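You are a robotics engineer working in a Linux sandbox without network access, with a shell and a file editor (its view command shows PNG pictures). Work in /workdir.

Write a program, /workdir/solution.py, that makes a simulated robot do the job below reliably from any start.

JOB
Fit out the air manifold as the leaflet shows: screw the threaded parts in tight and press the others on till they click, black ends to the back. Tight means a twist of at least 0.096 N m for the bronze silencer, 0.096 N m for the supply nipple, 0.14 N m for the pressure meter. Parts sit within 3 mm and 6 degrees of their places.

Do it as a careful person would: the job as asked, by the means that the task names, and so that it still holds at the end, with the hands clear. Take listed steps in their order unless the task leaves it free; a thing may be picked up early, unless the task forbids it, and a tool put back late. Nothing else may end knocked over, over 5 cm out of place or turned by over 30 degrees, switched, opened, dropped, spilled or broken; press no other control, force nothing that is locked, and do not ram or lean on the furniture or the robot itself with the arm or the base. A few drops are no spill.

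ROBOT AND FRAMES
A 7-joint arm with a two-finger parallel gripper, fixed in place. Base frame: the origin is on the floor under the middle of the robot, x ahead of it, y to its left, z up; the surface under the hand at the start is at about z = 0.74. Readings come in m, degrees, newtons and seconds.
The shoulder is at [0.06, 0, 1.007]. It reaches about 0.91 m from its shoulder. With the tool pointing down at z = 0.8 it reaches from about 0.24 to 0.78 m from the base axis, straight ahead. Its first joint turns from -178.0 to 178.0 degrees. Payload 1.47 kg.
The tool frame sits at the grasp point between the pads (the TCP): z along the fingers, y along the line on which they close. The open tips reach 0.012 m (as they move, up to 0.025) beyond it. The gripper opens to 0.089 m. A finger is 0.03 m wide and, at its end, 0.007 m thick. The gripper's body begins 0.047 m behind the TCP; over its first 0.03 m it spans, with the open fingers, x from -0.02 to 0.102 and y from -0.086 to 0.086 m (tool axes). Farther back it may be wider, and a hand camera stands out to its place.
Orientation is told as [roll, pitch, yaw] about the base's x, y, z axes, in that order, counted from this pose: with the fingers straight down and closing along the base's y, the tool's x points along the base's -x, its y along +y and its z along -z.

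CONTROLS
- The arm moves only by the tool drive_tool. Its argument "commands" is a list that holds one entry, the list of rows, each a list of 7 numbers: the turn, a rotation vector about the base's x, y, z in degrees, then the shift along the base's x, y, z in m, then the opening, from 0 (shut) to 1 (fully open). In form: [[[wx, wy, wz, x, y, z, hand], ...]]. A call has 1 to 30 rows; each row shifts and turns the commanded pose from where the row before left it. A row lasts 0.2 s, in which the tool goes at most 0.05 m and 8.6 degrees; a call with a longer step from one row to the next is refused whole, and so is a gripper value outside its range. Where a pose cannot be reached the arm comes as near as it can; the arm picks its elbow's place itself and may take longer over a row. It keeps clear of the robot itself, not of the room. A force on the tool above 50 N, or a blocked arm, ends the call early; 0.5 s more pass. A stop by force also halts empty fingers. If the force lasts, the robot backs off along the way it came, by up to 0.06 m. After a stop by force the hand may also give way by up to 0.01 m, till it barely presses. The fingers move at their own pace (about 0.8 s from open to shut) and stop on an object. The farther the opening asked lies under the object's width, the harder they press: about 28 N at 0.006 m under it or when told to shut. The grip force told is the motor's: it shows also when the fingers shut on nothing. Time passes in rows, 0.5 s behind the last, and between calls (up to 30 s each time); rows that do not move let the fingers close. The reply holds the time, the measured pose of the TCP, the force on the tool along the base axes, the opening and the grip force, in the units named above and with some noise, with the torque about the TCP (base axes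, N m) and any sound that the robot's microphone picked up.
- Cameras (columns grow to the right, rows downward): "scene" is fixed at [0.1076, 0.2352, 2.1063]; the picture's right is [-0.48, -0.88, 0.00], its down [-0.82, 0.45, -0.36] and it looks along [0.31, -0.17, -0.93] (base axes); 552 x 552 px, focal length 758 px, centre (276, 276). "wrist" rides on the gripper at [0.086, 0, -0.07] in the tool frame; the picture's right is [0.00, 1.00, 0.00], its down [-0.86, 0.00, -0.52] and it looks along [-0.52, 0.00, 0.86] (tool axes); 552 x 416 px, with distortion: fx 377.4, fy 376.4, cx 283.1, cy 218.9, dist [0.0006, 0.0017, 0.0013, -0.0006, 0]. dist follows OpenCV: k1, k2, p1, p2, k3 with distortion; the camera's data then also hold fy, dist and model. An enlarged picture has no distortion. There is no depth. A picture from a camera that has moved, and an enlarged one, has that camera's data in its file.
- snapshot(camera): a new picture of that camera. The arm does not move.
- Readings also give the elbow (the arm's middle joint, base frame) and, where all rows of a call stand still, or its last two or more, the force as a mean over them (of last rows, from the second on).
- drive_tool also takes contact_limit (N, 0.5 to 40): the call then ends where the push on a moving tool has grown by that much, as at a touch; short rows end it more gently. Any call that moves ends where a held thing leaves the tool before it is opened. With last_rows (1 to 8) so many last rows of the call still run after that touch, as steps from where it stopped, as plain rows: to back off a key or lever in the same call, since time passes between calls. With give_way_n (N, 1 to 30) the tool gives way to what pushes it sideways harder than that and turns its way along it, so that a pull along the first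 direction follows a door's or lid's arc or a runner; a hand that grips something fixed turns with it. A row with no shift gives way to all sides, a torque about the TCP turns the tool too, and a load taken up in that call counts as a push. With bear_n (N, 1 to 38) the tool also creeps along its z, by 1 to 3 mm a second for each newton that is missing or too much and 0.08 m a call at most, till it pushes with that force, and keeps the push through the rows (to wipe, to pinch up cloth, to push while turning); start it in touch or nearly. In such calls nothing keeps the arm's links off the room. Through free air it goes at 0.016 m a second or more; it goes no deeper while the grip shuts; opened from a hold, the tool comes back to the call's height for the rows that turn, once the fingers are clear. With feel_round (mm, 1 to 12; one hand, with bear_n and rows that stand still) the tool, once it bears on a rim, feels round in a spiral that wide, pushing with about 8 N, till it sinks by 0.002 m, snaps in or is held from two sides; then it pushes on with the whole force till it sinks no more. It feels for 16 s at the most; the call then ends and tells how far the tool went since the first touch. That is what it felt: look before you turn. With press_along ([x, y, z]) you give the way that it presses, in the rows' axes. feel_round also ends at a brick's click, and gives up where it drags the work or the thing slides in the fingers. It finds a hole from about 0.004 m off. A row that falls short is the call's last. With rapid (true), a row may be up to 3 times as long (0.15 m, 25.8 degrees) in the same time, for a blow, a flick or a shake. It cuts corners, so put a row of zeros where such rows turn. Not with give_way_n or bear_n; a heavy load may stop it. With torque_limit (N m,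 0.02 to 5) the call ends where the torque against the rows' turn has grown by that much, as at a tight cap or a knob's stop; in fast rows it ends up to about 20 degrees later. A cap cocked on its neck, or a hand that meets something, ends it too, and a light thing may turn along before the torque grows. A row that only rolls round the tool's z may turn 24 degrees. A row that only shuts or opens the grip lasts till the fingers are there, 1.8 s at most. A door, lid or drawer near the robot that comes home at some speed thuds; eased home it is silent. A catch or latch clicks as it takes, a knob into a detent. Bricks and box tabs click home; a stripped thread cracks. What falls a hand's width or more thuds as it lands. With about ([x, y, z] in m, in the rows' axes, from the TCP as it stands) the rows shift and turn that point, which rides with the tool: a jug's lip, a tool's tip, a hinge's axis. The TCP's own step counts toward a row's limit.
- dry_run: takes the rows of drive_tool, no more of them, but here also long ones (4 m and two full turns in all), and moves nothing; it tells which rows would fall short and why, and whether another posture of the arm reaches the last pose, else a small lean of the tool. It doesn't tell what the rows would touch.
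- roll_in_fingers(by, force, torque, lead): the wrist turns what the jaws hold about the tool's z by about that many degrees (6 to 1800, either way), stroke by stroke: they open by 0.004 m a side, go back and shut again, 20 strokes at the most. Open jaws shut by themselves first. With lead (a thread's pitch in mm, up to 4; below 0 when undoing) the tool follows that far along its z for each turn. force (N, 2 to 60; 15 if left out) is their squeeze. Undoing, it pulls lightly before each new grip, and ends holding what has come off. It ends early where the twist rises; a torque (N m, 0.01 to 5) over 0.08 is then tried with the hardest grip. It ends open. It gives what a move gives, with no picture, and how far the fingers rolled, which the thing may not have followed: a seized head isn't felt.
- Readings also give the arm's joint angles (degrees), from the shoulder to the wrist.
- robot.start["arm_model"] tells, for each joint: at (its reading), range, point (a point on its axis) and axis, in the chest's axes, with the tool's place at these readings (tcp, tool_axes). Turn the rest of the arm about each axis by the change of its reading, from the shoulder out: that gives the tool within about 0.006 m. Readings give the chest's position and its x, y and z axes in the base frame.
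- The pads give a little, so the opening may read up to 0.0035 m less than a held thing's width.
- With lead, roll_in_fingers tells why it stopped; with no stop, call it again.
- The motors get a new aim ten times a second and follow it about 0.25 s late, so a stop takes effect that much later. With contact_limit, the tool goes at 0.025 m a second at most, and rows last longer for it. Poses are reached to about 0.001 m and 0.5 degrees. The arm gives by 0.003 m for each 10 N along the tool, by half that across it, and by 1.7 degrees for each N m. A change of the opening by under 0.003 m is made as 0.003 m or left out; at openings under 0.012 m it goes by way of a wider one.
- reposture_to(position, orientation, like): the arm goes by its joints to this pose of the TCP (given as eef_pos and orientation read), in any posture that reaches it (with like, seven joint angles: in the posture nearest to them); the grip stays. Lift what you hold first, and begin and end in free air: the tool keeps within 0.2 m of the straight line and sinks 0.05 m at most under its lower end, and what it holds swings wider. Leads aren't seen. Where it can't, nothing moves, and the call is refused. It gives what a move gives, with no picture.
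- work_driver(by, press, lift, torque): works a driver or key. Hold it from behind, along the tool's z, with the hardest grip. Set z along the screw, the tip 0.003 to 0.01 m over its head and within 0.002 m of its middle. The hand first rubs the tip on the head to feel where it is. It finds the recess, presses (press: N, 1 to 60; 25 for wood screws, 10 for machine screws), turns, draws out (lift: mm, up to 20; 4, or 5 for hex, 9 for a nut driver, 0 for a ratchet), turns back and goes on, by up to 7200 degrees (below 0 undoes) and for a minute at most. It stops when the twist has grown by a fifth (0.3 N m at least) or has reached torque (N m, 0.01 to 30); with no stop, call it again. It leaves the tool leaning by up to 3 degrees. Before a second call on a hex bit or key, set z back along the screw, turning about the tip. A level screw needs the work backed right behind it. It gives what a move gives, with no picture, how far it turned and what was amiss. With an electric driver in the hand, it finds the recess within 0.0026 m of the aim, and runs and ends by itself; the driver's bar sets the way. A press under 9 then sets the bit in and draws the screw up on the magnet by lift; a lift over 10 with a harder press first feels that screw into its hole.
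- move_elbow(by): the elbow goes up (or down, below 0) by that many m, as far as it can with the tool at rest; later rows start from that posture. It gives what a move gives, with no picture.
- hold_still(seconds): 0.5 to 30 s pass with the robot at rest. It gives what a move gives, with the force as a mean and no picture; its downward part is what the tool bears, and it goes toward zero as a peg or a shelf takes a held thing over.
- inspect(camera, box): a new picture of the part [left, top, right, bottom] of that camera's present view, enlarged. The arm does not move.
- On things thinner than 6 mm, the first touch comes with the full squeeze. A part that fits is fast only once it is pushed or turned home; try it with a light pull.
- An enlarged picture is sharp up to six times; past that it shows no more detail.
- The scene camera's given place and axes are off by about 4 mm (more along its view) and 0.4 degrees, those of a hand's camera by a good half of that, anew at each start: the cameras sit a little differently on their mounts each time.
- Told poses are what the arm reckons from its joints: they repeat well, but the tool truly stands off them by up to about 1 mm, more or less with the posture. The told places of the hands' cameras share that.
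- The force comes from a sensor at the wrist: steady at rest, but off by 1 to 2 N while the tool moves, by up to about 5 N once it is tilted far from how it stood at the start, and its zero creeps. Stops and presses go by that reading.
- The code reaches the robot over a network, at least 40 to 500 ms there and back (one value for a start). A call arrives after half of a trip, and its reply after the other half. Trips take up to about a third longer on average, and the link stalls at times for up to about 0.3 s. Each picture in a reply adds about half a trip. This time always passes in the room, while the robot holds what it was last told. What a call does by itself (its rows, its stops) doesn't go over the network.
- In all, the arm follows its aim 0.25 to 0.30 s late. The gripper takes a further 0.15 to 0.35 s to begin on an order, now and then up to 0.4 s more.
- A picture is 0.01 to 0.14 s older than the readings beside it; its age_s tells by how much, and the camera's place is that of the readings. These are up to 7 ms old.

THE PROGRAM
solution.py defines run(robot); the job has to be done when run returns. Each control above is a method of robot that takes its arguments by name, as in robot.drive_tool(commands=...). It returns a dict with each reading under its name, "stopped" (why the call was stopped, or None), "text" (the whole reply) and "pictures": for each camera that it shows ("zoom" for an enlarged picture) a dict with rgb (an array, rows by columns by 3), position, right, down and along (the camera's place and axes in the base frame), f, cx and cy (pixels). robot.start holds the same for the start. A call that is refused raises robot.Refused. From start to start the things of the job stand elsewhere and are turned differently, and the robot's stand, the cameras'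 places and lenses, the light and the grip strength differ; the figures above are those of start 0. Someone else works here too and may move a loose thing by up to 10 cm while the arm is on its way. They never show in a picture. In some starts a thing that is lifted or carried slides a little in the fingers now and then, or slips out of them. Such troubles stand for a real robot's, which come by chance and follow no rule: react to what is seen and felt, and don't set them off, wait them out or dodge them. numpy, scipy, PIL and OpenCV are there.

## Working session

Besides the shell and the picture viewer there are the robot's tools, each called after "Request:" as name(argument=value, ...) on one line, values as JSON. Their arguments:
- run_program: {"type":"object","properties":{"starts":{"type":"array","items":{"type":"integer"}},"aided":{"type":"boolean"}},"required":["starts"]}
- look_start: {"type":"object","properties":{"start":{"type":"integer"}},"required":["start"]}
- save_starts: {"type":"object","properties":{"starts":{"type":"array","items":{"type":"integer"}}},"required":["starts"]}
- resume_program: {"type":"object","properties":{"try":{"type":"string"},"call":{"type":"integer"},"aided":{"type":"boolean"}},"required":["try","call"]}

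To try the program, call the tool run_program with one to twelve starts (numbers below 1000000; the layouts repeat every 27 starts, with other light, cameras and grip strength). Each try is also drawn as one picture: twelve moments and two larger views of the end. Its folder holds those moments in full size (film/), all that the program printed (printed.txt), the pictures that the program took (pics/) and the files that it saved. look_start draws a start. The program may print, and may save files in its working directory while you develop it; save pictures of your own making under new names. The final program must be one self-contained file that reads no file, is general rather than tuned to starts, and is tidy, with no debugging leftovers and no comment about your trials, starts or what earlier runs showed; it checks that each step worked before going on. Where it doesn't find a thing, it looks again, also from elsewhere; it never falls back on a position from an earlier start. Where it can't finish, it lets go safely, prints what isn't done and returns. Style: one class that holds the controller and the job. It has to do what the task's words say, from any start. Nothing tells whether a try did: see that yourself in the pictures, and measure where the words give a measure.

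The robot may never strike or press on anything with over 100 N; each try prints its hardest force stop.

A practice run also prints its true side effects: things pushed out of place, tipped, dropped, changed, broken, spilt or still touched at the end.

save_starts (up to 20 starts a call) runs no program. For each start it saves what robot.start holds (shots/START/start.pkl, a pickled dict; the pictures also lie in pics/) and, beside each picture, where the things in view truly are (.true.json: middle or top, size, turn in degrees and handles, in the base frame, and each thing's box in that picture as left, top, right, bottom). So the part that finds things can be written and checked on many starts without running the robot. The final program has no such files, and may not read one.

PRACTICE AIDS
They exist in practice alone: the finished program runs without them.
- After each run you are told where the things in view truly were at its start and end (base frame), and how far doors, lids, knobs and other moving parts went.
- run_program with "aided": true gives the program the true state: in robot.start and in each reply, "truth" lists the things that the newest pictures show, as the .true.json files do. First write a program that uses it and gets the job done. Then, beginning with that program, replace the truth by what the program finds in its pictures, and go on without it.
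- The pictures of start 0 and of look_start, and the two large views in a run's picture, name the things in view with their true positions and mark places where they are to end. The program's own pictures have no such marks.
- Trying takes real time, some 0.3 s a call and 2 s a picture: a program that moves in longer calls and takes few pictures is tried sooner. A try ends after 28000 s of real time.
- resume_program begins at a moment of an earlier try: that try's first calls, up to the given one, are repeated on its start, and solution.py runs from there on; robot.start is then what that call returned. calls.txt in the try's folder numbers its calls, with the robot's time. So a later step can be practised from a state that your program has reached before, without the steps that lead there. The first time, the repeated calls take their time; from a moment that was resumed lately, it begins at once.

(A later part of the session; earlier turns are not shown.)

View /workdir/tmp/a.png

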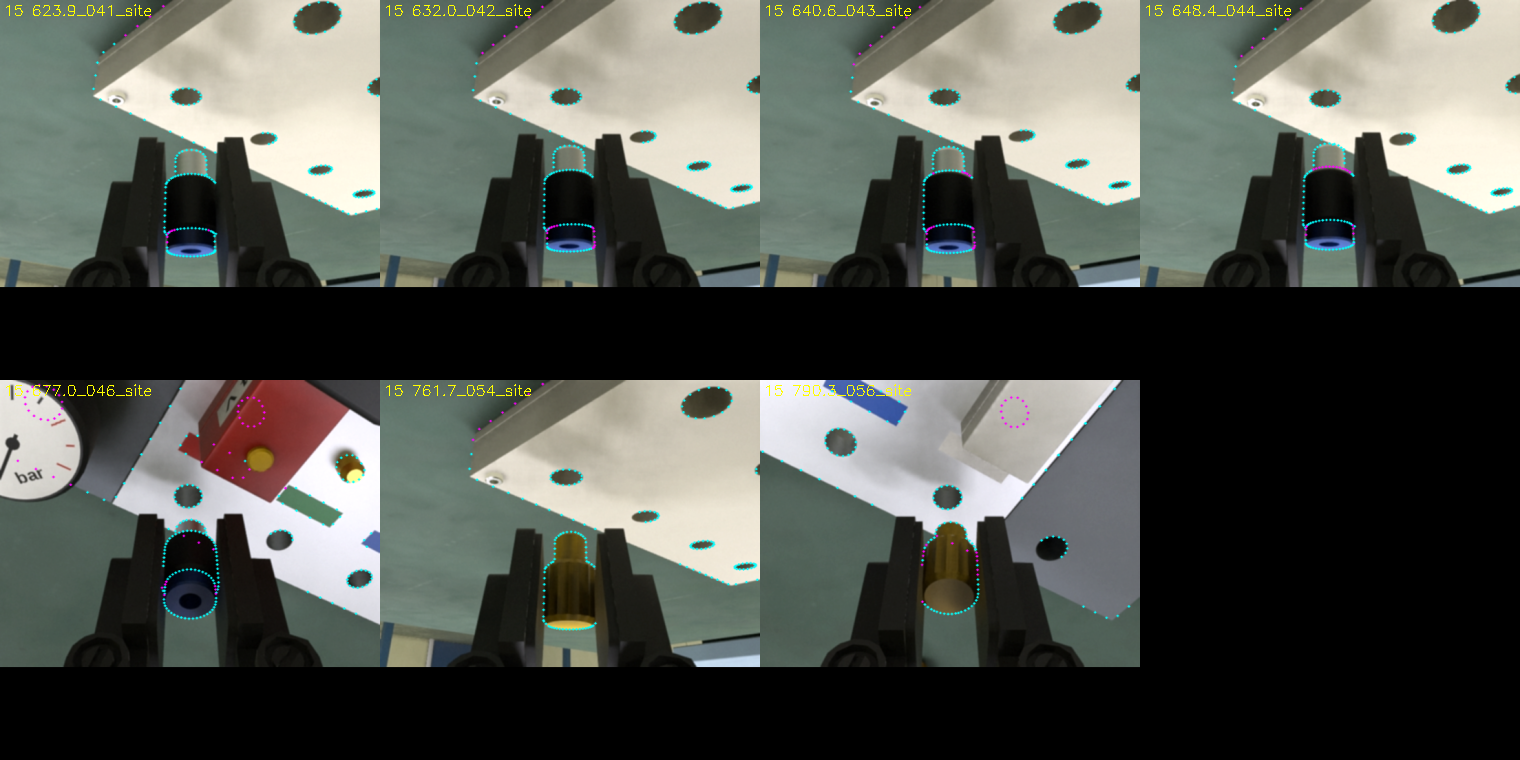

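```bash
cd /workdir; ls; ls dev dev/src runs; wc dev/src/*.py; cat dev/src/a_geom.py dev/src/b_models.py
```

```text
dev
pics
runs
shots
solution.py
start0
tmp
dev:
__pycache__
base.py
cal0.npy
collect.py
dbg1.py
devrun.py
exp1.py
exp2.py
exp3.py
exp4.py
fix.pkl
geo.py
kin.py
kv.py
lg.sh
m1.py
mkw.py
mont.py
near.pkl
p1.py
p2.py
showlog.py
src
src_old3
t1.py
t2.py
t3.py
t4.py
top.py
v1.py
v10.py
v11.py
v12.py
v13.py
v2.py
v3.py
v4.py
v5.py
v6.py
v7.py
v8.py
v9.py
vt.py
w2.pkl
worlds.pkl

dev/src:
__pycache__
a_geom.py
b_models.py
c_vision.py
d_plan.py
e_job.py

runs:
003_start1
004_start0
005_start0
006_start0
007_start0
008_start1
008_start10
008_start11
008_start14
008_start17
008_start23
008_start24
008_start26
008_start3
008_start5
008_start8
008_start9
009_start1
009_start11
009_start14
009_start23
009_start24
009_start3
010_start10
010_start17
010_start24
010_start26
010_start8
010_start9
011_start0
011_start12
011_start13
011_start2
011_start4
011_start5
011_start6
011_start7
012_start26
013_start26
014_start15
014_start16
015_start16
  214  1310  9948 dev/src/a_geom.py
  159  1324  9956 dev/src/b_models.py
  353  2446 19663 dev/src/c_vision.py
  178  1437 10478 dev/src/d_plan.py
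  677  4268 39553 dev/src/e_job.py
 1581 10785 89598 total
"""Fits out the air manifold: finds each part, stands it up if it lies, and screws or presses it home."""
from types import SimpleNamespace as Record

import cv2
import numpy as np
from scipy.sparse import csr_matrix
from scipy.spatial import cKDTree
from scipy.spatial.transform import Rotation

MM = 0.001
X, Y, Z = np.eye(3)
FINGERS_DOWN = np.diag([-1.0, 1.0, -1.0])
FULL_OPENING = 0.0889
CAMERA_PLACE = np.array([0.086, 0.0, -0.07])
CAMERA_AXES = np.array([[0.0, 1.0, 0.0], [-0.8548, 0.0, -0.5189], [-0.5189, 0.0, 0.8548]]).T


# ---------------------------------------------------------------- poses (4 x 4, also stacked)

def unit(v):
    return v / np.linalg.norm(v, axis=-1, keepdims=True).clip(1e-9)


def pose(place=(0, 0, 0), axes=np.eye(3)):
    place, axes = np.asarray(place, float), np.asarray(axes, float)
    out = np.zeros(np.broadcast_shapes(place.shape[:-1], axes.shape[:-2]) + (4, 4))
    out[..., :3, :3], out[..., :3, 3], out[..., 3, 3] = axes, place, 1
    return out


def turn(axis, degrees):
    vectors = np.radians(np.asarray(degrees, float))[..., None] * axis
    return pose(axes=Rotation.from_rotvec(vectors).as_matrix())


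def inverse(frame):
    axes = np.swapaxes(frame[..., :3, :3], -1, -2)
    return pose(-(axes @ frame[..., :3, 3:])[..., 0], axes)


def carry(frame, points):
    return np.asarray(points) @ frame[:3, :3].T + frame[:3, 3]


def raised(frame, height):
    return pose(np.multiply.outer(height, Z)) @ frame


def turn_between(first, second):
    """The rotation vector, in degrees about the base's axes, that leads from one pose to another."""
    return Rotation.from_matrix(second[:3, :3] @ first[:3, :3].T).as_rotvec(degrees=True)


def angle(a, b):
    return np.degrees(np.arccos(np.clip(np.sum(unit(a) * unit(b), axis=-1), -1, 1)))


def axes_along(z, y):
    z = unit(z)
    x = unit(np.cross(y, z))
    return np.stack([x, np.cross(z, x), z], axis=-1)


def nudge(step):
    """A small motion given as three shifts and three turns in radians."""
    step = np.asarray(step)
    return pose(step[..., :3], Rotation.from_rotvec(step[..., 3:]).as_matrix())


# ---------------------------------------------------------------- solids
# A solid is a prism: its frame, and three half sizes plus a radius that rounds it about its z.

def box(x0, x1, y0, y1, z0, z1):
    low, high = np.array([x0, y0, z0]) * MM, np.array([x1, y1, z1]) * MM
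    return pose((low + high) / 2)[None], np.append(np.abs(high - low) / 2, 0)[None]


def rod(diameter, z0, z1, x=0, y=0):
    return pose(np.array([x, y, (z0 + z1) / 2]) * MM)[None], np.array([[0, 0, z1 - z0, diameter]]) * MM / 2


def joined(solids):
    frames, sizes = zip(*solids)
    return np.concatenate(frames, axis=-3), np.concatenate(sizes)


def placed(frame, solids, margin=0.0):
    sizes = solids[1]
    round_ = sizes[:, 3:] > 0
    return frame[..., None, :, :] @ solids[0], sizes + margin * np.where(round_, [0, 0, 1, 1], [1, 1, 1, 0])


def extent(axes, sizes, directions):
    local = directions @ axes
    return (np.abs(local) @ sizes[..., :3, None])[..., 0] + sizes[..., 3:] * np.hypot(local[..., 0], local[..., 1])


def clearance(moving, fixed, enough=0.02):
    """For each of many placings of the moving solids, their least distance to the fixed ones."""
    (frames, sizes), (fixed_frames, fixed_sizes) = moving, fixed
    frames = frames.reshape((-1,) + frames.shape[-3:])
    half, fixed_half = (s[:, :3] + s[:, 3:] * [1, 1, 0] for s in (sizes, fixed_sizes))
    offsets = frames[:, :, None, :3, 3] - fixed_frames[:, :3, 3]
    local = np.einsum('nkmi,mij->nkmj', offsets, fixed_frames[:, :3, :3], optimize=True)
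    outside = local - local.clip(-fixed_half, fixed_half)
    near = np.linalg.norm(outside, axis=-1) < np.linalg.norm(half, axis=1)[:, None] + enough
    n, k, m = np.nonzero(near)
    a, b, offset = frames[n, k, :3, :3], fixed_frames[m, :3, :3], offsets[n, k, m]
    rows_a, rows_b = a.transpose(0, 2, 1), b.transpose(0, 2, 1)
    radial = [offset - r[:, 2] * np.sum(offset * r[:, 2], axis=1, keepdims=True) for r in (rows_a, rows_b)]
    directions = unit(np.concatenate([rows_a, rows_b, np.cross(rows_a[:, :, None], rows_b[:, None]).reshape(-1, 9, 3),
                                      np.stack(radial + [(b @ outside[n, k, m, :, None])[..., 0]], axis=1)], axis=1))
    gaps = (np.abs(directions @ offset[..., None])[..., 0]
            - extent(a, sizes[k], directions) - extent(b, fixed_sizes[m], directions))
    gaps[np.linalg.norm(directions, axis=-1) < 0.5] = -1
    least = np.full(len(frames), enough)
    np.minimum.at(least, n, gaps.max(axis=1))
    return least


def tip_reach(opening):
    """How far the fingertips stand beyond the TCP; the fingers swing forward as they close."""
    return np.sqrt(0.055 ** 2 - (opening / 2 - 0.009) ** 2) - 0.030


def finger_solids(opening, closing_to=None):
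    """The fingers and their linkage, with the room that they sweep in closing."""
    inner = opening if closing_to is None else closing_to
    y0, y1, tip = inner / 2 / MM, opening / 2 / MM, tip_reach(inner) / MM
    return joined(solid for s in (1, -1) for solid in (
        box(-15.5, 15.5, s * y0, s * (y1 + 7), tip - 43, tip),
        box(-9, 9, s * y1, s * (y1 + 14.5), tip - 43, tip - 9.5),
        box(-13, 13, s * y1, s * (y1 + 24), tip - 60, tip - 39),
        box(-11, 11, s * y1, s * (y1 + 42), -100, tip - 54)))


PALM = joined([box(-23, 23, -56, 56, -80, -45), box(-41, 41, -58, 58, -152, -72), box(-62, -35, -26, 26, -140, -82),
               box(68, 118, -20, 20, -108, -56), box(35, 90, -10, 10, -135, -85), rod(104, -320, -150)])


# ---------------------------------------------------------------- the arm

def arm_from(start):
    """The arm's axes in the base frame, and a table of postures that seeds the inverse kinematics."""
    model = start['arm_model']
    chest = pose(start['chest position'], np.transpose(start['chest axes']))
    axes = unit(np.array(model['axis']) @ chest[:3, :3].T)
    low, high = np.radians(model['range']).T
    low, high = np.maximum(low + 0.17, np.radians([-120, -80, -180, 34, -180, -75, -180])), high - 0.17
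    high[[0, 3, 5]] = np.radians([120, 150, 120])
    arm = Record(zero=np.radians(model['at']), low=low, high=high, axes=axes, points=carry(chest, model['point']),
                 cross=np.array([np.cross(np.eye(3), axis) for axis in axes]),
                 tool=chest @ pose(model['tcp'], Rotation.from_matrix(np.transpose(model['tool_axes'])).as_matrix()))
    postures = np.random.default_rng(0).uniform(low, high, (200000, 7)) * [0.8, 1, 0.1, 1, 1, 1, 1]
    tools = np.concatenate([forward(arm, chunk)[0] for chunk in np.split(postures, 20)])
    useful = (tools[:, 2, 2] < 0.2) & (tools[:, 0, 3] > 0.1) & (np.abs(tools[:, 2, 3] - 0.95) < 0.35)
    arm.postures, arm.tree = postures[useful], cKDTree(pose_key(tools[useful]))
    return arm


def pose_key(tools):
    return np.hstack([tools[:, :3, 3], 0.15 * tools[:, :3, 1], 0.3 * tools[:, :3, 2]])


def forward(arm, postures):
    """The tool's pose, and a point and the axis of every joint, for each posture."""
    count = len(postures)
    axes, shift = np.tile(np.eye(3), (count, 1, 1)), np.zeros((count, 3))
    points, directions = np.empty((2, count, 7, 3))
    change = (postures - arm.zero)[:, :, None, None]
    turns = np.eye(3) + np.sin(change) * arm.cross + (1 - np.cos(change)) * (arm.cross @ arm.cross)
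    for j in range(7):
        points[:, j], directions[:, j] = axes @ arm.points[j] + shift, axes @ arm.axes[j]
        axes = axes @ turns[:, j]
        shift = points[:, j] - axes @ arm.points[j]
    return pose(shift, axes) @ arm.tool, points, directions


def follow(arm, goals, postures, rounds=10, relax=0):
    """Postures near the given ones that reach the goals, and whether they do.

    The first `relax` rounds also draw the elbow up and the joints away from their stops."""
    for step in range(rounds):
        tools, points, directions = forward(arm, postures)
        twist = np.cross(tools[:, :3, :3], goals[:, :3, :3], axis=1).sum(axis=2) / 2
        error = np.hstack([goals[:, :3, 3] - tools[:, :3, 3], 0.25 * twist])[..., None]
        columns = np.concatenate([np.cross(directions, tools[:, None, :3, 3] - points), 0.25 * directions], axis=2)
        rows = columns.transpose(0, 2, 1)
        drift = np.zeros_like(postures)
        if step < relax:
            drift -= 0.4 * (postures - postures.clip(arm.low + 0.25, arm.high - 0.25))
            drift[:, 2] -= 0.3 * postures[:, 2]
        damping = (1e-3 if step < relax else 3e-5) * np.eye(6)
        change = (columns @ np.linalg.solve(rows @ columns + damping, error - rows @ drift[..., None]))[..., 0] + drift
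        change *= np.minimum(1, 0.5 / np.abs(change).max(axis=1, keepdims=True).clip(1e-9))
        postures = (postures + change).clip(arm.low, arm.high)
    facing = np.sum(tools[:, :3, :3] * goals[:, :3, :3], axis=(1, 2)) > 2
    return postures, facing & (np.linalg.norm(error[..., 0], axis=1) < 0.0004)


def strain(arm, postures):
    """How awkward postures are: elbow swung aside, joints near their stops, arm stretched or wrist straight."""
    near_stop = np.abs(postures - postures.clip(arm.low + 0.3, arm.high - 0.3)).sum(axis=1)
    return (0.6 * np.abs(postures[:, 2]) + 3 * near_stop + 0.15 * np.abs(postures[:, 4]) + 2 * (1 - postures[:, 3]).clip(0)
            + 4 * (0.45 - np.abs(postures[:, 5])).clip(0) + 0.5 * (postures[:, 5] < 0))


def link_solids(arm, postures):
    """The upper arm, the forearm and the wrist's housing."""
    _, points, directions = forward(arm, postures)
    frames = [pose((points[:, a] + points[:, b]) / 2, axes_along(points[:, b] - points[:, a], directions[:, 3]))
              for a, b in ((1, 3), (3, 5))]
    frames.append(pose(points[:, 5], axes_along(directions[:, 5], directions[:, 4])))
    return np.stack(frames, axis=1), np.array([[0, 0, 0.2, 0.1], [0, 0, 0.175, 0.09], [0, 0, 0.095, 0.06]])
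from a_geom import *
#---


# ---------------------------------------------------------------- what things look like (sizes in mm)

def turned(colour, diameters, heights, x=0, y=0, sides=20):
    """A convex piece round an upright axis; the diameters are taken over its corners."""
    diameters, heights = np.broadcast_arrays(diameters, heights)
    turns = np.arange(sides) * 2 * np.pi / sides
    circle = np.stack([np.cos(turns), np.sin(turns), 0 * turns], axis=1) / 2
    mean = np.average(diameters[1:] + diameters[:-1], weights=np.diff(heights)) / 2
    return Record(colour=colour, rings=np.array([circle * d + [x, y, z] for d, z in zip(diameters, heights)]) * MM,
                  solid=rod(mean * np.cos(np.pi / sides / 2), heights[0], heights[-1], x, y))


def slab(colour, x0, x1, y0, y1, z0, z1):
    rings = np.array([[[x0, y0, z], [x1, y0, z], [x1, y1, z], [x0, y1, z]] for z in (z0, z1)]) * MM
    return Record(colour=colour, rings=rings, solid=box(x0, x1, y0, y1, z0, z1))


def hole(diameter, x, y, z=0):
    return turned('shade', diameter, (z - 0.05, z + 0.05), x, y, sides=16)


def model(spacing, *pieces):
    """Points along the edges of convex pieces, each with its direction and the two faces that meet there."""
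    samples = []
    for number, piece in enumerate(pieces):
        rings, onward = piece.rings, np.roll(piece.rings, -1, axis=1)
        sides = unit(np.cross(unit(onward - rings)[1:], unit(np.diff(rings, axis=0))))
        up = np.broadcast_to(Z, sides[:1].shape)
        for edges in ((rings, onward, np.concatenate([-up, sides]), np.concatenate([sides, up])),
                      (rings[:-1], rings[1:], sides, np.roll(sides, 1, axis=1))):
            for a, b, face, other in zip(*(part.reshape(-1, 3) for part in edges)):
                length = np.linalg.norm(b - a)
                count = int(length / (spacing * MM) + 1) * (length > 0.4 * MM)
                samples += [[*(a + (b - a) * (k + 0.5) / count), *unit(b - a), *face, *other, length / count, number]
                            for k in range(count)]
    samples = np.array(samples)
    corners = np.concatenate([piece.rings.reshape(-1, 3) for piece in pieces])
    numbers = samples[:, 13].astype(int)
    creased = np.array([piece.colour in ('metal', 'grey') and piece.rings.shape[1] <= 6 for piece in pieces])
    return Record(points=samples[:, :3], tangents=samples[:, 3:6], faces=samples[:, 6:12].reshape(-1, 2, 3),
                  lengths=samples[:, 12], piece=numbers, creased=creased[numbers], corners=corners,
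                  colours=np.array([piece.colour for piece in pieces]), solids=joined(p.solid for p in pieces),
                  middle=(corners.min(axis=0) + corners.max(axis=0)) / 2, size=np.ptp(corners, axis=0).max())


STATIONS = {'red': 63, 'green': 21, 'blue': -21, 'white': -63}
THREADED_HOLES = {'meter': [(-30, 122)], 'silencer': [(37, -110), (-37, -110)], 'nipple': [(0, -141)]}
CAP_STEM = (34, 120)
WIDE_HOLES = [(27, 74), (27, 28), (27, -14), (27, -70)]
NARROW_HOLES = [(-27, 72), (-27, 26), (-27, -20), (-27, -66)]

MANIFOLD = model(
    7, slab('white', -55, 55, -86, 86, -32, 0), slab('metal', -55, 55, -158, -86, -32, 0),
    slab('metal', -55, 55, 86, 152, -32, 0), slab('metal', -62, 62, -181, 175, -36, -32),
    turned('metal', 10, (0, 12), *CAP_STEM, sides=12),
    *[slab(colour, -23, -15, y - 13, y + 13, 0, 0.05) for colour, y in STATIONS.items() if colour != 'white'],
    *[turned('brass', d, (0, 5.5), x, y, sides=12) for y in STATIONS.values() for d, x in ((8.1, 2), (5.1, 38))],
    *[hole(10.4, -38, y) for y in STATIONS.values()],
    *[hole(12.2, x, y) for holes in THREADED_HOLES.values() for x, y in holes])
HOLDER = model(7, slab('white', -50, 50, -96, 96, -18, 0), *[hole(12.9, x, y) for x, y in WIDE_HOLES],
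               *[hole(11, x, y) for x, y in NARROW_HOLES])
LEAFLET = model(15, slab('white', 0, 3, -210, 210, 0, 305))


def thread(colour):
    return turned(colour, (10, 11.5, 11.5), (-9, -8, 0), sides=16)


def valve_model(colour):
    return model(3.5, slab(colour, -31, 31, -12, 12, 0, 29.9), slab('black', 5.5, 30, -10.7, 10.7, 29.9, 47.6),
                 slab('white', -20.1, 20.1, 12, 12.1, 13.4, 24.6), slab('white', -20.1, 20.1, -12.1, -12, 13.4, 24.6),
                 turned('yellow', 6, (29.9, 32), x=-19.7, sides=8), turned('metal', 8, (47.6, 50), x=18, sides=8))


MODELS = dict(
    meter=model(3, turned('black', (37, 40, 40, 37), (9, 10.5, 27.6, 29.1), sides=28),
                turned('white', 35.7, (29.1, 29.2), sides=28), turned('brass', 15, (0, 9), sides=12), thread('brass')),
    silencer=model(2, turned('brass', 22, (0, 11.5), sides=6), turned('brass', (17.4, 13.6, 10.6), (11.5, 34.2, 35.7)),
                   thread('brass')),
    nipple=model(2, turned('metal', 22, (0, 12), sides=6), turned('metal', 12.5, (12, 21), sides=16),
                 turned('metal', 9.2, (21, 26), sides=16), turned('metal', (11, 11, 9), (26, 33.7, 34.7), sides=16),
                 thread('metal')),
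    cap=model(3, turned('orange', (29.8, 29.8, 26.4), (0, 21.8, 24), sides=24), hole(11, 0, 0)),
    red=valve_model('red'), green=valve_model('green'), blue=valve_model('blue'),
    blank=model(3, slab('grey', -31, 31, -12, 12, 0, 17.9), slab('black', 16, 28, -10, 10, 17.9, 18),
                hole(8.6, -18, 0), hole(5.6, 18, 0)),
    fitting=model(2, turned('black', (14, 15.9, 15.9, 14), (0, 1, 15.4, 16.4)), turned('blue', 14, (16.4, 21)),
                  turned('metal', (8.5, 10.1, 10.1), (-9.4, -8.2, 0), sides=16)),
    stopper=model(2, turned('brass', (13.6, 16, 16, 13.6), (0, 1.2, 16.6, 17.8)),
                  turned('brass', (7, 10, 10), (-10.2, -8.7, 0), sides=16)))


# ---------------------------------------------------------------- how the parts lie, are held and are fitted

def grip(axis, width, *spans, charge=0):
    """A way to close the fingers on a part: along that axis, or across a round one, with points for the pads to cover."""
    lines = [np.linspace(low, high, 1 if low == high else 5 if axis is not None else 8) for low, high in spans]
    points = np.array(np.meshgrid(*lines)).reshape(3, -1).T * MM
    return Record(axis=axis, width=width * MM, least=(width - 5) * MM, points=points, centre=points.mean(axis=0), charge=charge)


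def kind_of(name, patch, rests, sides, grips, crown, lead, stem=0, torque=None):
    """A kind of part. `patch` is the colour to look out for, with its radius and its height on the part.

    `sides` are the directions that may point up when it is laid down, `crown` is the point to press on,
    and `lead` tells how far above its seat the part stands when it misses its hole."""
    shape, (colour, radius, height) = MODELS[name], patch
    rests = raised(np.array(rests), -(np.array(rests)[:, 2, :3] @ shape.corners.T).min(axis=1))
    return Record(name=name, shape=shape, colour=colour, radius=radius * MM, anchor=height * MM * Z, rests=rests,
                  sides=np.array(sides), grips=grips, round=grips[0].axis is None, crown=np.array(crown) * MM, lead=lead * MM,
                  stem=stem * MM, torque=torque)


def round_kind(name, patch, tilts, bands, top, stem=0, torque=None):
    """A round part that rests at these tilts, at the first of them when it lies on its side.

    `bands` maps the diameters by which it can be held to the heights between which they lie."""
    middle = (top - stem) / 2
    grips = [grip(None, diameter, (0, 0), (0, 0), band) for diameter, band in bands.items()]
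    grips.append(grip(Z, top + stem, (-3, 3), (-3, 3), (middle, middle), charge=1.5))
    sides = turn(Z, np.arange(0, 360, 5))[:, :3, :3] @ turn(Y, -tilts[0])[:3, 2]
    rests = [turn(Y, tilt) @ turn(Z, 30) for tilt in tilts]
    return kind_of(name, patch, rests, sides, grips, (0, 0, top), stem or 12, stem, torque)


def block_kind(name, patch, height, crown, tallest, more_rests=()):
    """A valve or the blanking plate; `tallest` tells how high it is at its black end."""
    rests = [turn(X, roll) for roll in (0, 90, -90, 180)] + [turn(Y, 90), turn(Y, -90), *more_rests]
    grips = [grip(Y, 24, (-14, 14), (0, 0), (3, height - 3)), grip(X, 62, (0, 0), (-9, 9), (3, height - 3)),
             grip(Z, tallest, (12, 22), (-4, 4), (tallest / 2, tallest / 2), charge=1.5)]
    return kind_of(name, patch, rests, (Y, -Y), grips, crown, 7.8)


KINDS = {part.name: part for part in (
    *[block_kind(colour, (colour, 9, 16), 30, (5, 0, 47.6), 50, [turn(Y, -25) @ turn(X, 180)])
      for colour in ('red', 'green', 'blue')],
    round_kind('cap', ('orange', 9, 12), (90, 0, 180), {30: (2, 22)}, 24),
    round_kind('silencer', ('brass', 6, 13), (97, 180), {22: (0.5, 11.5), 16: (18, 34)}, 36, stem=9, torque=0.096),
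    round_kind('stopper', ('yellow', 5, 7), (90, 180), {16: (1, 17)}, 18, stem=10),
    round_kind('fitting', ('blue', 2.2, 18), (90, 180), {16: (1, 16)}, 21, stem=10),
    round_kind('meter', ('grey', 11, 19), (90, 0, 53, 180), {40: (10, 28)}, 29, stem=9, torque=0.14),
    block_kind('blank', ('white', 8, 9), 18, (0, 0, 18), 18),
    round_kind('nipple', ('grey', 4, 9), (90, 180), {22: (0.5, 11.5)}, 35, stem=9, torque=0.096))}

STEPS = [(name, *place) for name, places in THREADED_HOLES.items() for place in places] + [('cap', *CAP_STEM)] + [
    ('blank' if colour == 'white' else colour, 20, y) for colour, y in STATIONS.items()] + [
    ('stopper' if colour == 'white' else 'fitting', -38, y) for colour, y in STATIONS.items()]

MANIFOLD_SOLIDS = joined([box(-55, 55, -158, 152, -36, 0), box(-62, 62, -181, 175, -36, -32), rod(10, 0, 12, *CAP_STEM),
                          *[rod(10, -32, -29, x, y) for x in (-52, 52) for y in (-171, 165)],
                          box(-3, 41, -68, 68, 0, 7)])
HOLDER_SOLIDS = box(-50, 50, -96, 96, -18, 0)
LEAFLET_LEAN = turn(Y, 29)
LEAFLET_SOLIDS = joined([placed(LEAFLET_LEAN, box(-2, 20, -212, 212, 0, 307)), box(70, 200, -212, 212, 0, 110),
                         box(130, 170, -212, 212, 0, 220)])
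```

```bash
cd /workdir; cat dev/src/d_plan.py
```

```text
from c_vision import *
#---


# ---------------------------------------------------------------- choosing grasps and places

LEANS = np.array([0, 12, -12, 25, -25, 35, -35, 45, -45, 53, -53, 59, -59, 64, -64])
HOVER = 0.04
TIP_GAP = 1.3 * MM


def reach(arm, goals, near, seeds=3):
    """For each goal the easiest posture that reaches it, and how awkward that is; infinite where there is none."""
    index = arm.tree.query(pose_key(goals), seeds)[1]
    postures, reached = follow(arm, np.repeat(goals, seeds, axis=0), arm.postures[index.ravel()], 14, 8)
    costs = np.where(reached, strain(arm, postures) + 0.08 * np.abs(postures - near).sum(axis=1), np.inf)
    best = costs.reshape(-1, seeds).argmin(axis=1) + seeds * np.arange(len(goals))
    return postures[best], costs[best]


def hand_room(tools, opening, closed, level, obstacles):
    """The room that the hand leaves to the obstacles; the palm must also stay well off the bench."""
    bench = box(0, 2000, -2000, 2000, 0, level / MM)
    palm = clearance(placed(tools, PALM), joined([obstacles, bench])) - 4 * MM
    return np.minimum(palm, clearance(placed(tools, finger_solids(opening, closed)), obstacles, 0.006))


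def arm_room(arm, postures, level, obstacles):
    return clearance(link_solids(arm, postures), joined([obstacles, box(250, 2000, -2000, 2000, 0, level / MM)]))


def hand_axes(grip, frame):
    """The ways to turn the hand so that it closes on a part by this grip and comes from above, more or less."""
    if grip.axis is None:
        lying = abs(frame[2, 2]) < 0.97
        first = unit(np.cross(frame[:3, 2], Z if lying else X))
        closings = turn(frame[:3, 2], np.arange(0, 360, 180 if lying else 15))[:, :3, :3] @ first
    else:
        closings = np.outer([1, -1], frame[:3, :3] @ grip.axis)
    closings = closings[np.abs(closings[:, 2]) < 0.65]
    down = axes_along(closings * closings[:, 2:] - Z, closings)
    return (down[:, None] @ turn(Y, LEANS)[:, :3, :3]).reshape(-1, 3, 3)


def roughly(kind, frame):
    """The kind as it is taken only to be set down elsewhere: from any side, whichever way the part lies."""
    grips, corners = [], kind.shape.corners
    for axis in turn(Z, np.arange(0, 180, 7.5))[:, :3, 0] @ frame[:3, :3]:
        along = corners @ axis
        centre = kind.shape.middle + axis * ((along.min() + along.max()) / 2 - axis @ kind.shape.middle)
        grips.append(Record(axis=axis, width=np.ptp(along), least=8 * MM, points=centre + 2 * MM * CUBE, centre=centre,
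                            charge=30 * np.ptp(along)))
    return Record(**{**vars(kind), 'grips': [grip for grip in grips if grip.width < FULL_OPENING - 12 * MM],
                     'sides': frame[2:3, :3]})


def top_in_hand(kind, purpose, axes):
    """For hands turned so on the part, the part's direction that ends on top, and whether the hand can do that."""
    tops = kind.sides if purpose == 'lay' else Z[None]
    steep = -axes[:, :, 2] @ tops.T
    top = tops[(steep - 3 * np.abs(axes[:, :, 1] @ tops.T)).argmax(axis=1)]
    steep, level = -np.sum(axes[:, :, 2] * top, axis=1), np.abs(np.sum(axes[:, :, 1] * top, axis=1))
    return top, (steep > (0.997 if purpose == 'fit' else 0.38)) & (level < 0.2)


def grasp_places(kind, grip, frame, axes, purpose, floor):
    """Where the fingers may sit for each turn of the hand: the TCP, a cost and the turn's number.

    The pads should cover much of the grip, and the fingertips must clear the ground both here and at the goal."""
    local = frame[:3, :3].T @ axes
    top = top_in_hand(kind, purpose, local)[0]
    sideways = np.arange(-14, 15, 2) if purpose != 'fit' else np.array([0] if kind.round else [0, -3, 3])
    aside, bite = (values[None] * MM for values in np.meshgrid(sideways, np.arange(-6, 22, 0.5), indexing='ij'))
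    across, along = (((grip.points - grip.centre) @ local[..., None, k])[:, None, None, :, 0] for k in (0, 2))
    depth = np.minimum(14 * MM - np.abs(across - aside[..., None]), 15 * MM - np.abs(bite[..., None] - along - 16 * MM))
    cover = ramp(depth, 0, 2 * MM).mean(axis=-1)

    def lowest_tip(up):
        x, y, z = (up[:, None] @ local)[:, 0].T[..., None, None]
        return (up @ grip.centre)[:, None, None] + aside * x + bite * z - 15 * MM * abs(x) - (grip.width / 2 + 0.01) * abs(y)

    here = frame[2, 3] + lowest_tip(np.tile(frame[2, :3], (len(axes), 1))) - floor
    there = lowest_tip(top) - ((top @ kind.shape.corners.T).min(axis=1)[:, None, None] if purpose == 'lay' else 0)
    least = 2.5 * MM if purpose == 'fit' else -5 * MM if purpose == 'stand' and kind.stem else TIP_GAP
    costs = (6 * (0.8 - cover).clip(0) + 150 * (TIP_GAP - there).clip(0) + 100 * (3 * MM - here).clip(0)
             + np.abs(aside) * (150 if purpose == 'fit' else 20) + 10 * np.abs(bite - 8 * MM))
    costs[(cover < 0.27) | (there < least)] = np.inf
    options = []
    for step in (0, 4 * MM, 8 * MM):
        allowed = np.where(here > TIP_GAP + step, costs, np.inf)
        turn_, column = np.nonzero(np.isfinite(allowed.min(axis=2)))
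        options.append(np.stack([turn_, column, allowed.argmin(axis=2)[turn_, column]], axis=1))
    turn_, column, row = np.unique(np.concatenate(options), axis=0).T
    places = (carry(frame, grip.centre) + axes[turn_, :, 0] * aside[0, column, row, None]
              + axes[turn_, :, 2] * (bite[0, column, row, None] - tip_reach(grip.width)))
    return places, costs[turn_, column, row], turn_


def grasps(arm, near, kind, frame, purpose, floor, level, obstacles):
    """The ways to take a part for a purpose ('fit', 'stand' or 'lay'), the best first."""
    found = []
    solids = placed(frame, kind.shape.solids)
    for grip in kind.grips[:1 if purpose == 'fit' and kind.round else None]:
        wider = (2 * solids[1][:, 3] > grip.width + 2 * MM) & (grip.axis is None)
        axes = hand_axes(grip, frame)
        axes = axes[top_in_hand(kind, purpose, frame[:3, :3].T @ axes)[1]]
        if not len(axes):
            continue
        tools = pose(carry(frame, grip.centre) - 0.017 * axes[:, :, 2], axes)
        postures, awkward = reach(arm, raised(tools, HOVER), near)
        fine = np.isfinite(awkward) & follow(arm, tools, postures, 4)[1] & (arm_room(arm, postures, level + HOVER, obstacles) > 0)
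        if not fine.any():
            continue
        places, costs, number = grasp_places(kind, grip, frame, axes[fine], purpose, floor)
        costs += awkward[fine][number] + grip.charge
        order = np.argsort(costs)[:700]
        tools, costs, number = pose(places[order], axes[fine][number[order]]), costs[order], number[order]
        for slack in (12 * MM, 6 * MM):
            room = hand_room(tools, grip.width + slack, grip.width, level, obstacles)
            free = (room > 1.2 * MM) & (clearance(placed(tools, PALM), solids) > 5 * MM)
            free &= clearance(placed(tools, finger_solids(grip.width)), (solids[0][wider], solids[1][wider])) > MM
            total = costs + 200 * (4 * MM - room).clip(0) + 60 * (12 * MM - slack)
            for k in (min(np.flatnonzero(free & (number == n)), key=total.__getitem__) for n in set(number[free])):
                found.append(Record(tool=tools[k], hand=inverse(frame) @ tools[k], width=grip.width, least=grip.least,
                                    opening=grip.width + slack, posture=postures[fine][number[k]], cost=total[k]))
    return sorted(found, key=lambda grasp: grasp.cost)


def goals_at(kind, purpose, hand, sites):
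    """The poses in which a part, held so, could be left at the sites, and the sites' numbers."""
    rest = np.eye(4)
    if purpose == 'lay':
        top = top_in_hand(kind, purpose, hand[None, :3, :3])[0][0]
        rest = inverse(pose(axes=axes_along(top, np.cross(top, [0.3, 0.4, 0.9]))))
        rest = pose(-np.append(carry(rest, kind.shape.middle)[:2], carry(rest, kind.shape.corners)[:, 2].min())) @ rest
    yaws = [0] if purpose == 'fit' and not kind.round else np.arange(0, 360, 15 if len(sites) < 5 else 30)
    goals = (sites[:, None] @ turn(Z, yaws) @ rest).reshape(-1, 4, 4)
    return goals, np.repeat(np.arange(len(sites)), len(yaws))


def tips_below(tools, width, heights):
    """By how much the hand has to stay above these poses for its fingertips to clear surfaces at those heights."""
    corners = np.array([[x, y, tip_reach(width), 1] for x in (-0.0155, 0.0155) for y in (-width / 2 - 0.01, width / 2 + 0.01)])
    return (heights + TIP_GAP - (tools[..., 2, :] @ corners.T).min(axis=-1)).clip(0)


def placings(arm, near, kind, purpose, hand, width, sites, level, obstacles):
    """The ways to put down a part that is held so at one of the sites, the best first."""
    goals, site = goals_at(kind, purpose, hand, sites)
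    tools = goals @ hand
    early = tips_below(tools, width, sites[site, 2, 3])
    room = hand_room(raised(tools, early + (3 * MM if purpose != 'fit' else 0)), width + 6 * MM, None, level, obstacles)
    free = np.flatnonzero(room > 1.0 * MM)
    if not len(free):
        return []
    postures, costs = reach(arm, raised(tools[free], 0.025), near, 2)
    costs[~follow(arm, tools[free], postures, 4)[1] | (arm_room(arm, postures, level + 0.025, obstacles) < 0)] = np.inf
    costs += 150 * (4 * MM - room[free]).clip(0) + 0.05 * site[free]
    if purpose == 'lay':
        costs += 0.03 * (angle(-goals[free, :3, 2], goals[free, :3, 3] * [1, 1, 0]) - 30).clip(0)
    return [Record(frame=goals[free[k]], site=sites[site[free[k]]], posture=postures[k], cost=costs[k], early=early[free[k]])
            for k in np.argsort(costs) if np.isfinite(costs[k])]


def free_spots(level, bench, obstacles, near):
    """Places on the bench within easy reach and with room all round, the handiest first."""
    grid = np.array([[x, y, level] for x in np.arange(0.36, 0.66, 0.04) for y in np.arange(-0.52, 0.53, 0.04)])
    grid = grid[[0.42 < np.hypot(x, y) < 0.66 and inside(bench, (x, y)) > 0.14 for x, y, _ in grid]]
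    frames = pose(grid)
    room = clearance(placed(frames, rod(2, 0, 60)), obstacles, 0.11)
    inward = pose(grid - 0.13 * unit(grid * [1, 1, 0]))
    costs = (30 * (0.11 - room) + 8 * (0.08 - clearance(placed(inward, rod(2, 0, 60)), obstacles, 0.08))
             + np.linalg.norm(grid - near, axis=1) + 3 * np.abs(np.hypot(grid[:, 0], grid[:, 1]) - 0.52))
    chosen = []
    for k in np.argsort(costs):
        if room[k] > 0.045 and all(np.linalg.norm(grid[k] - grid[other]) > 0.07 for other in chosen):
            chosen.append(k)
    return frames[chosen[:6]]
```

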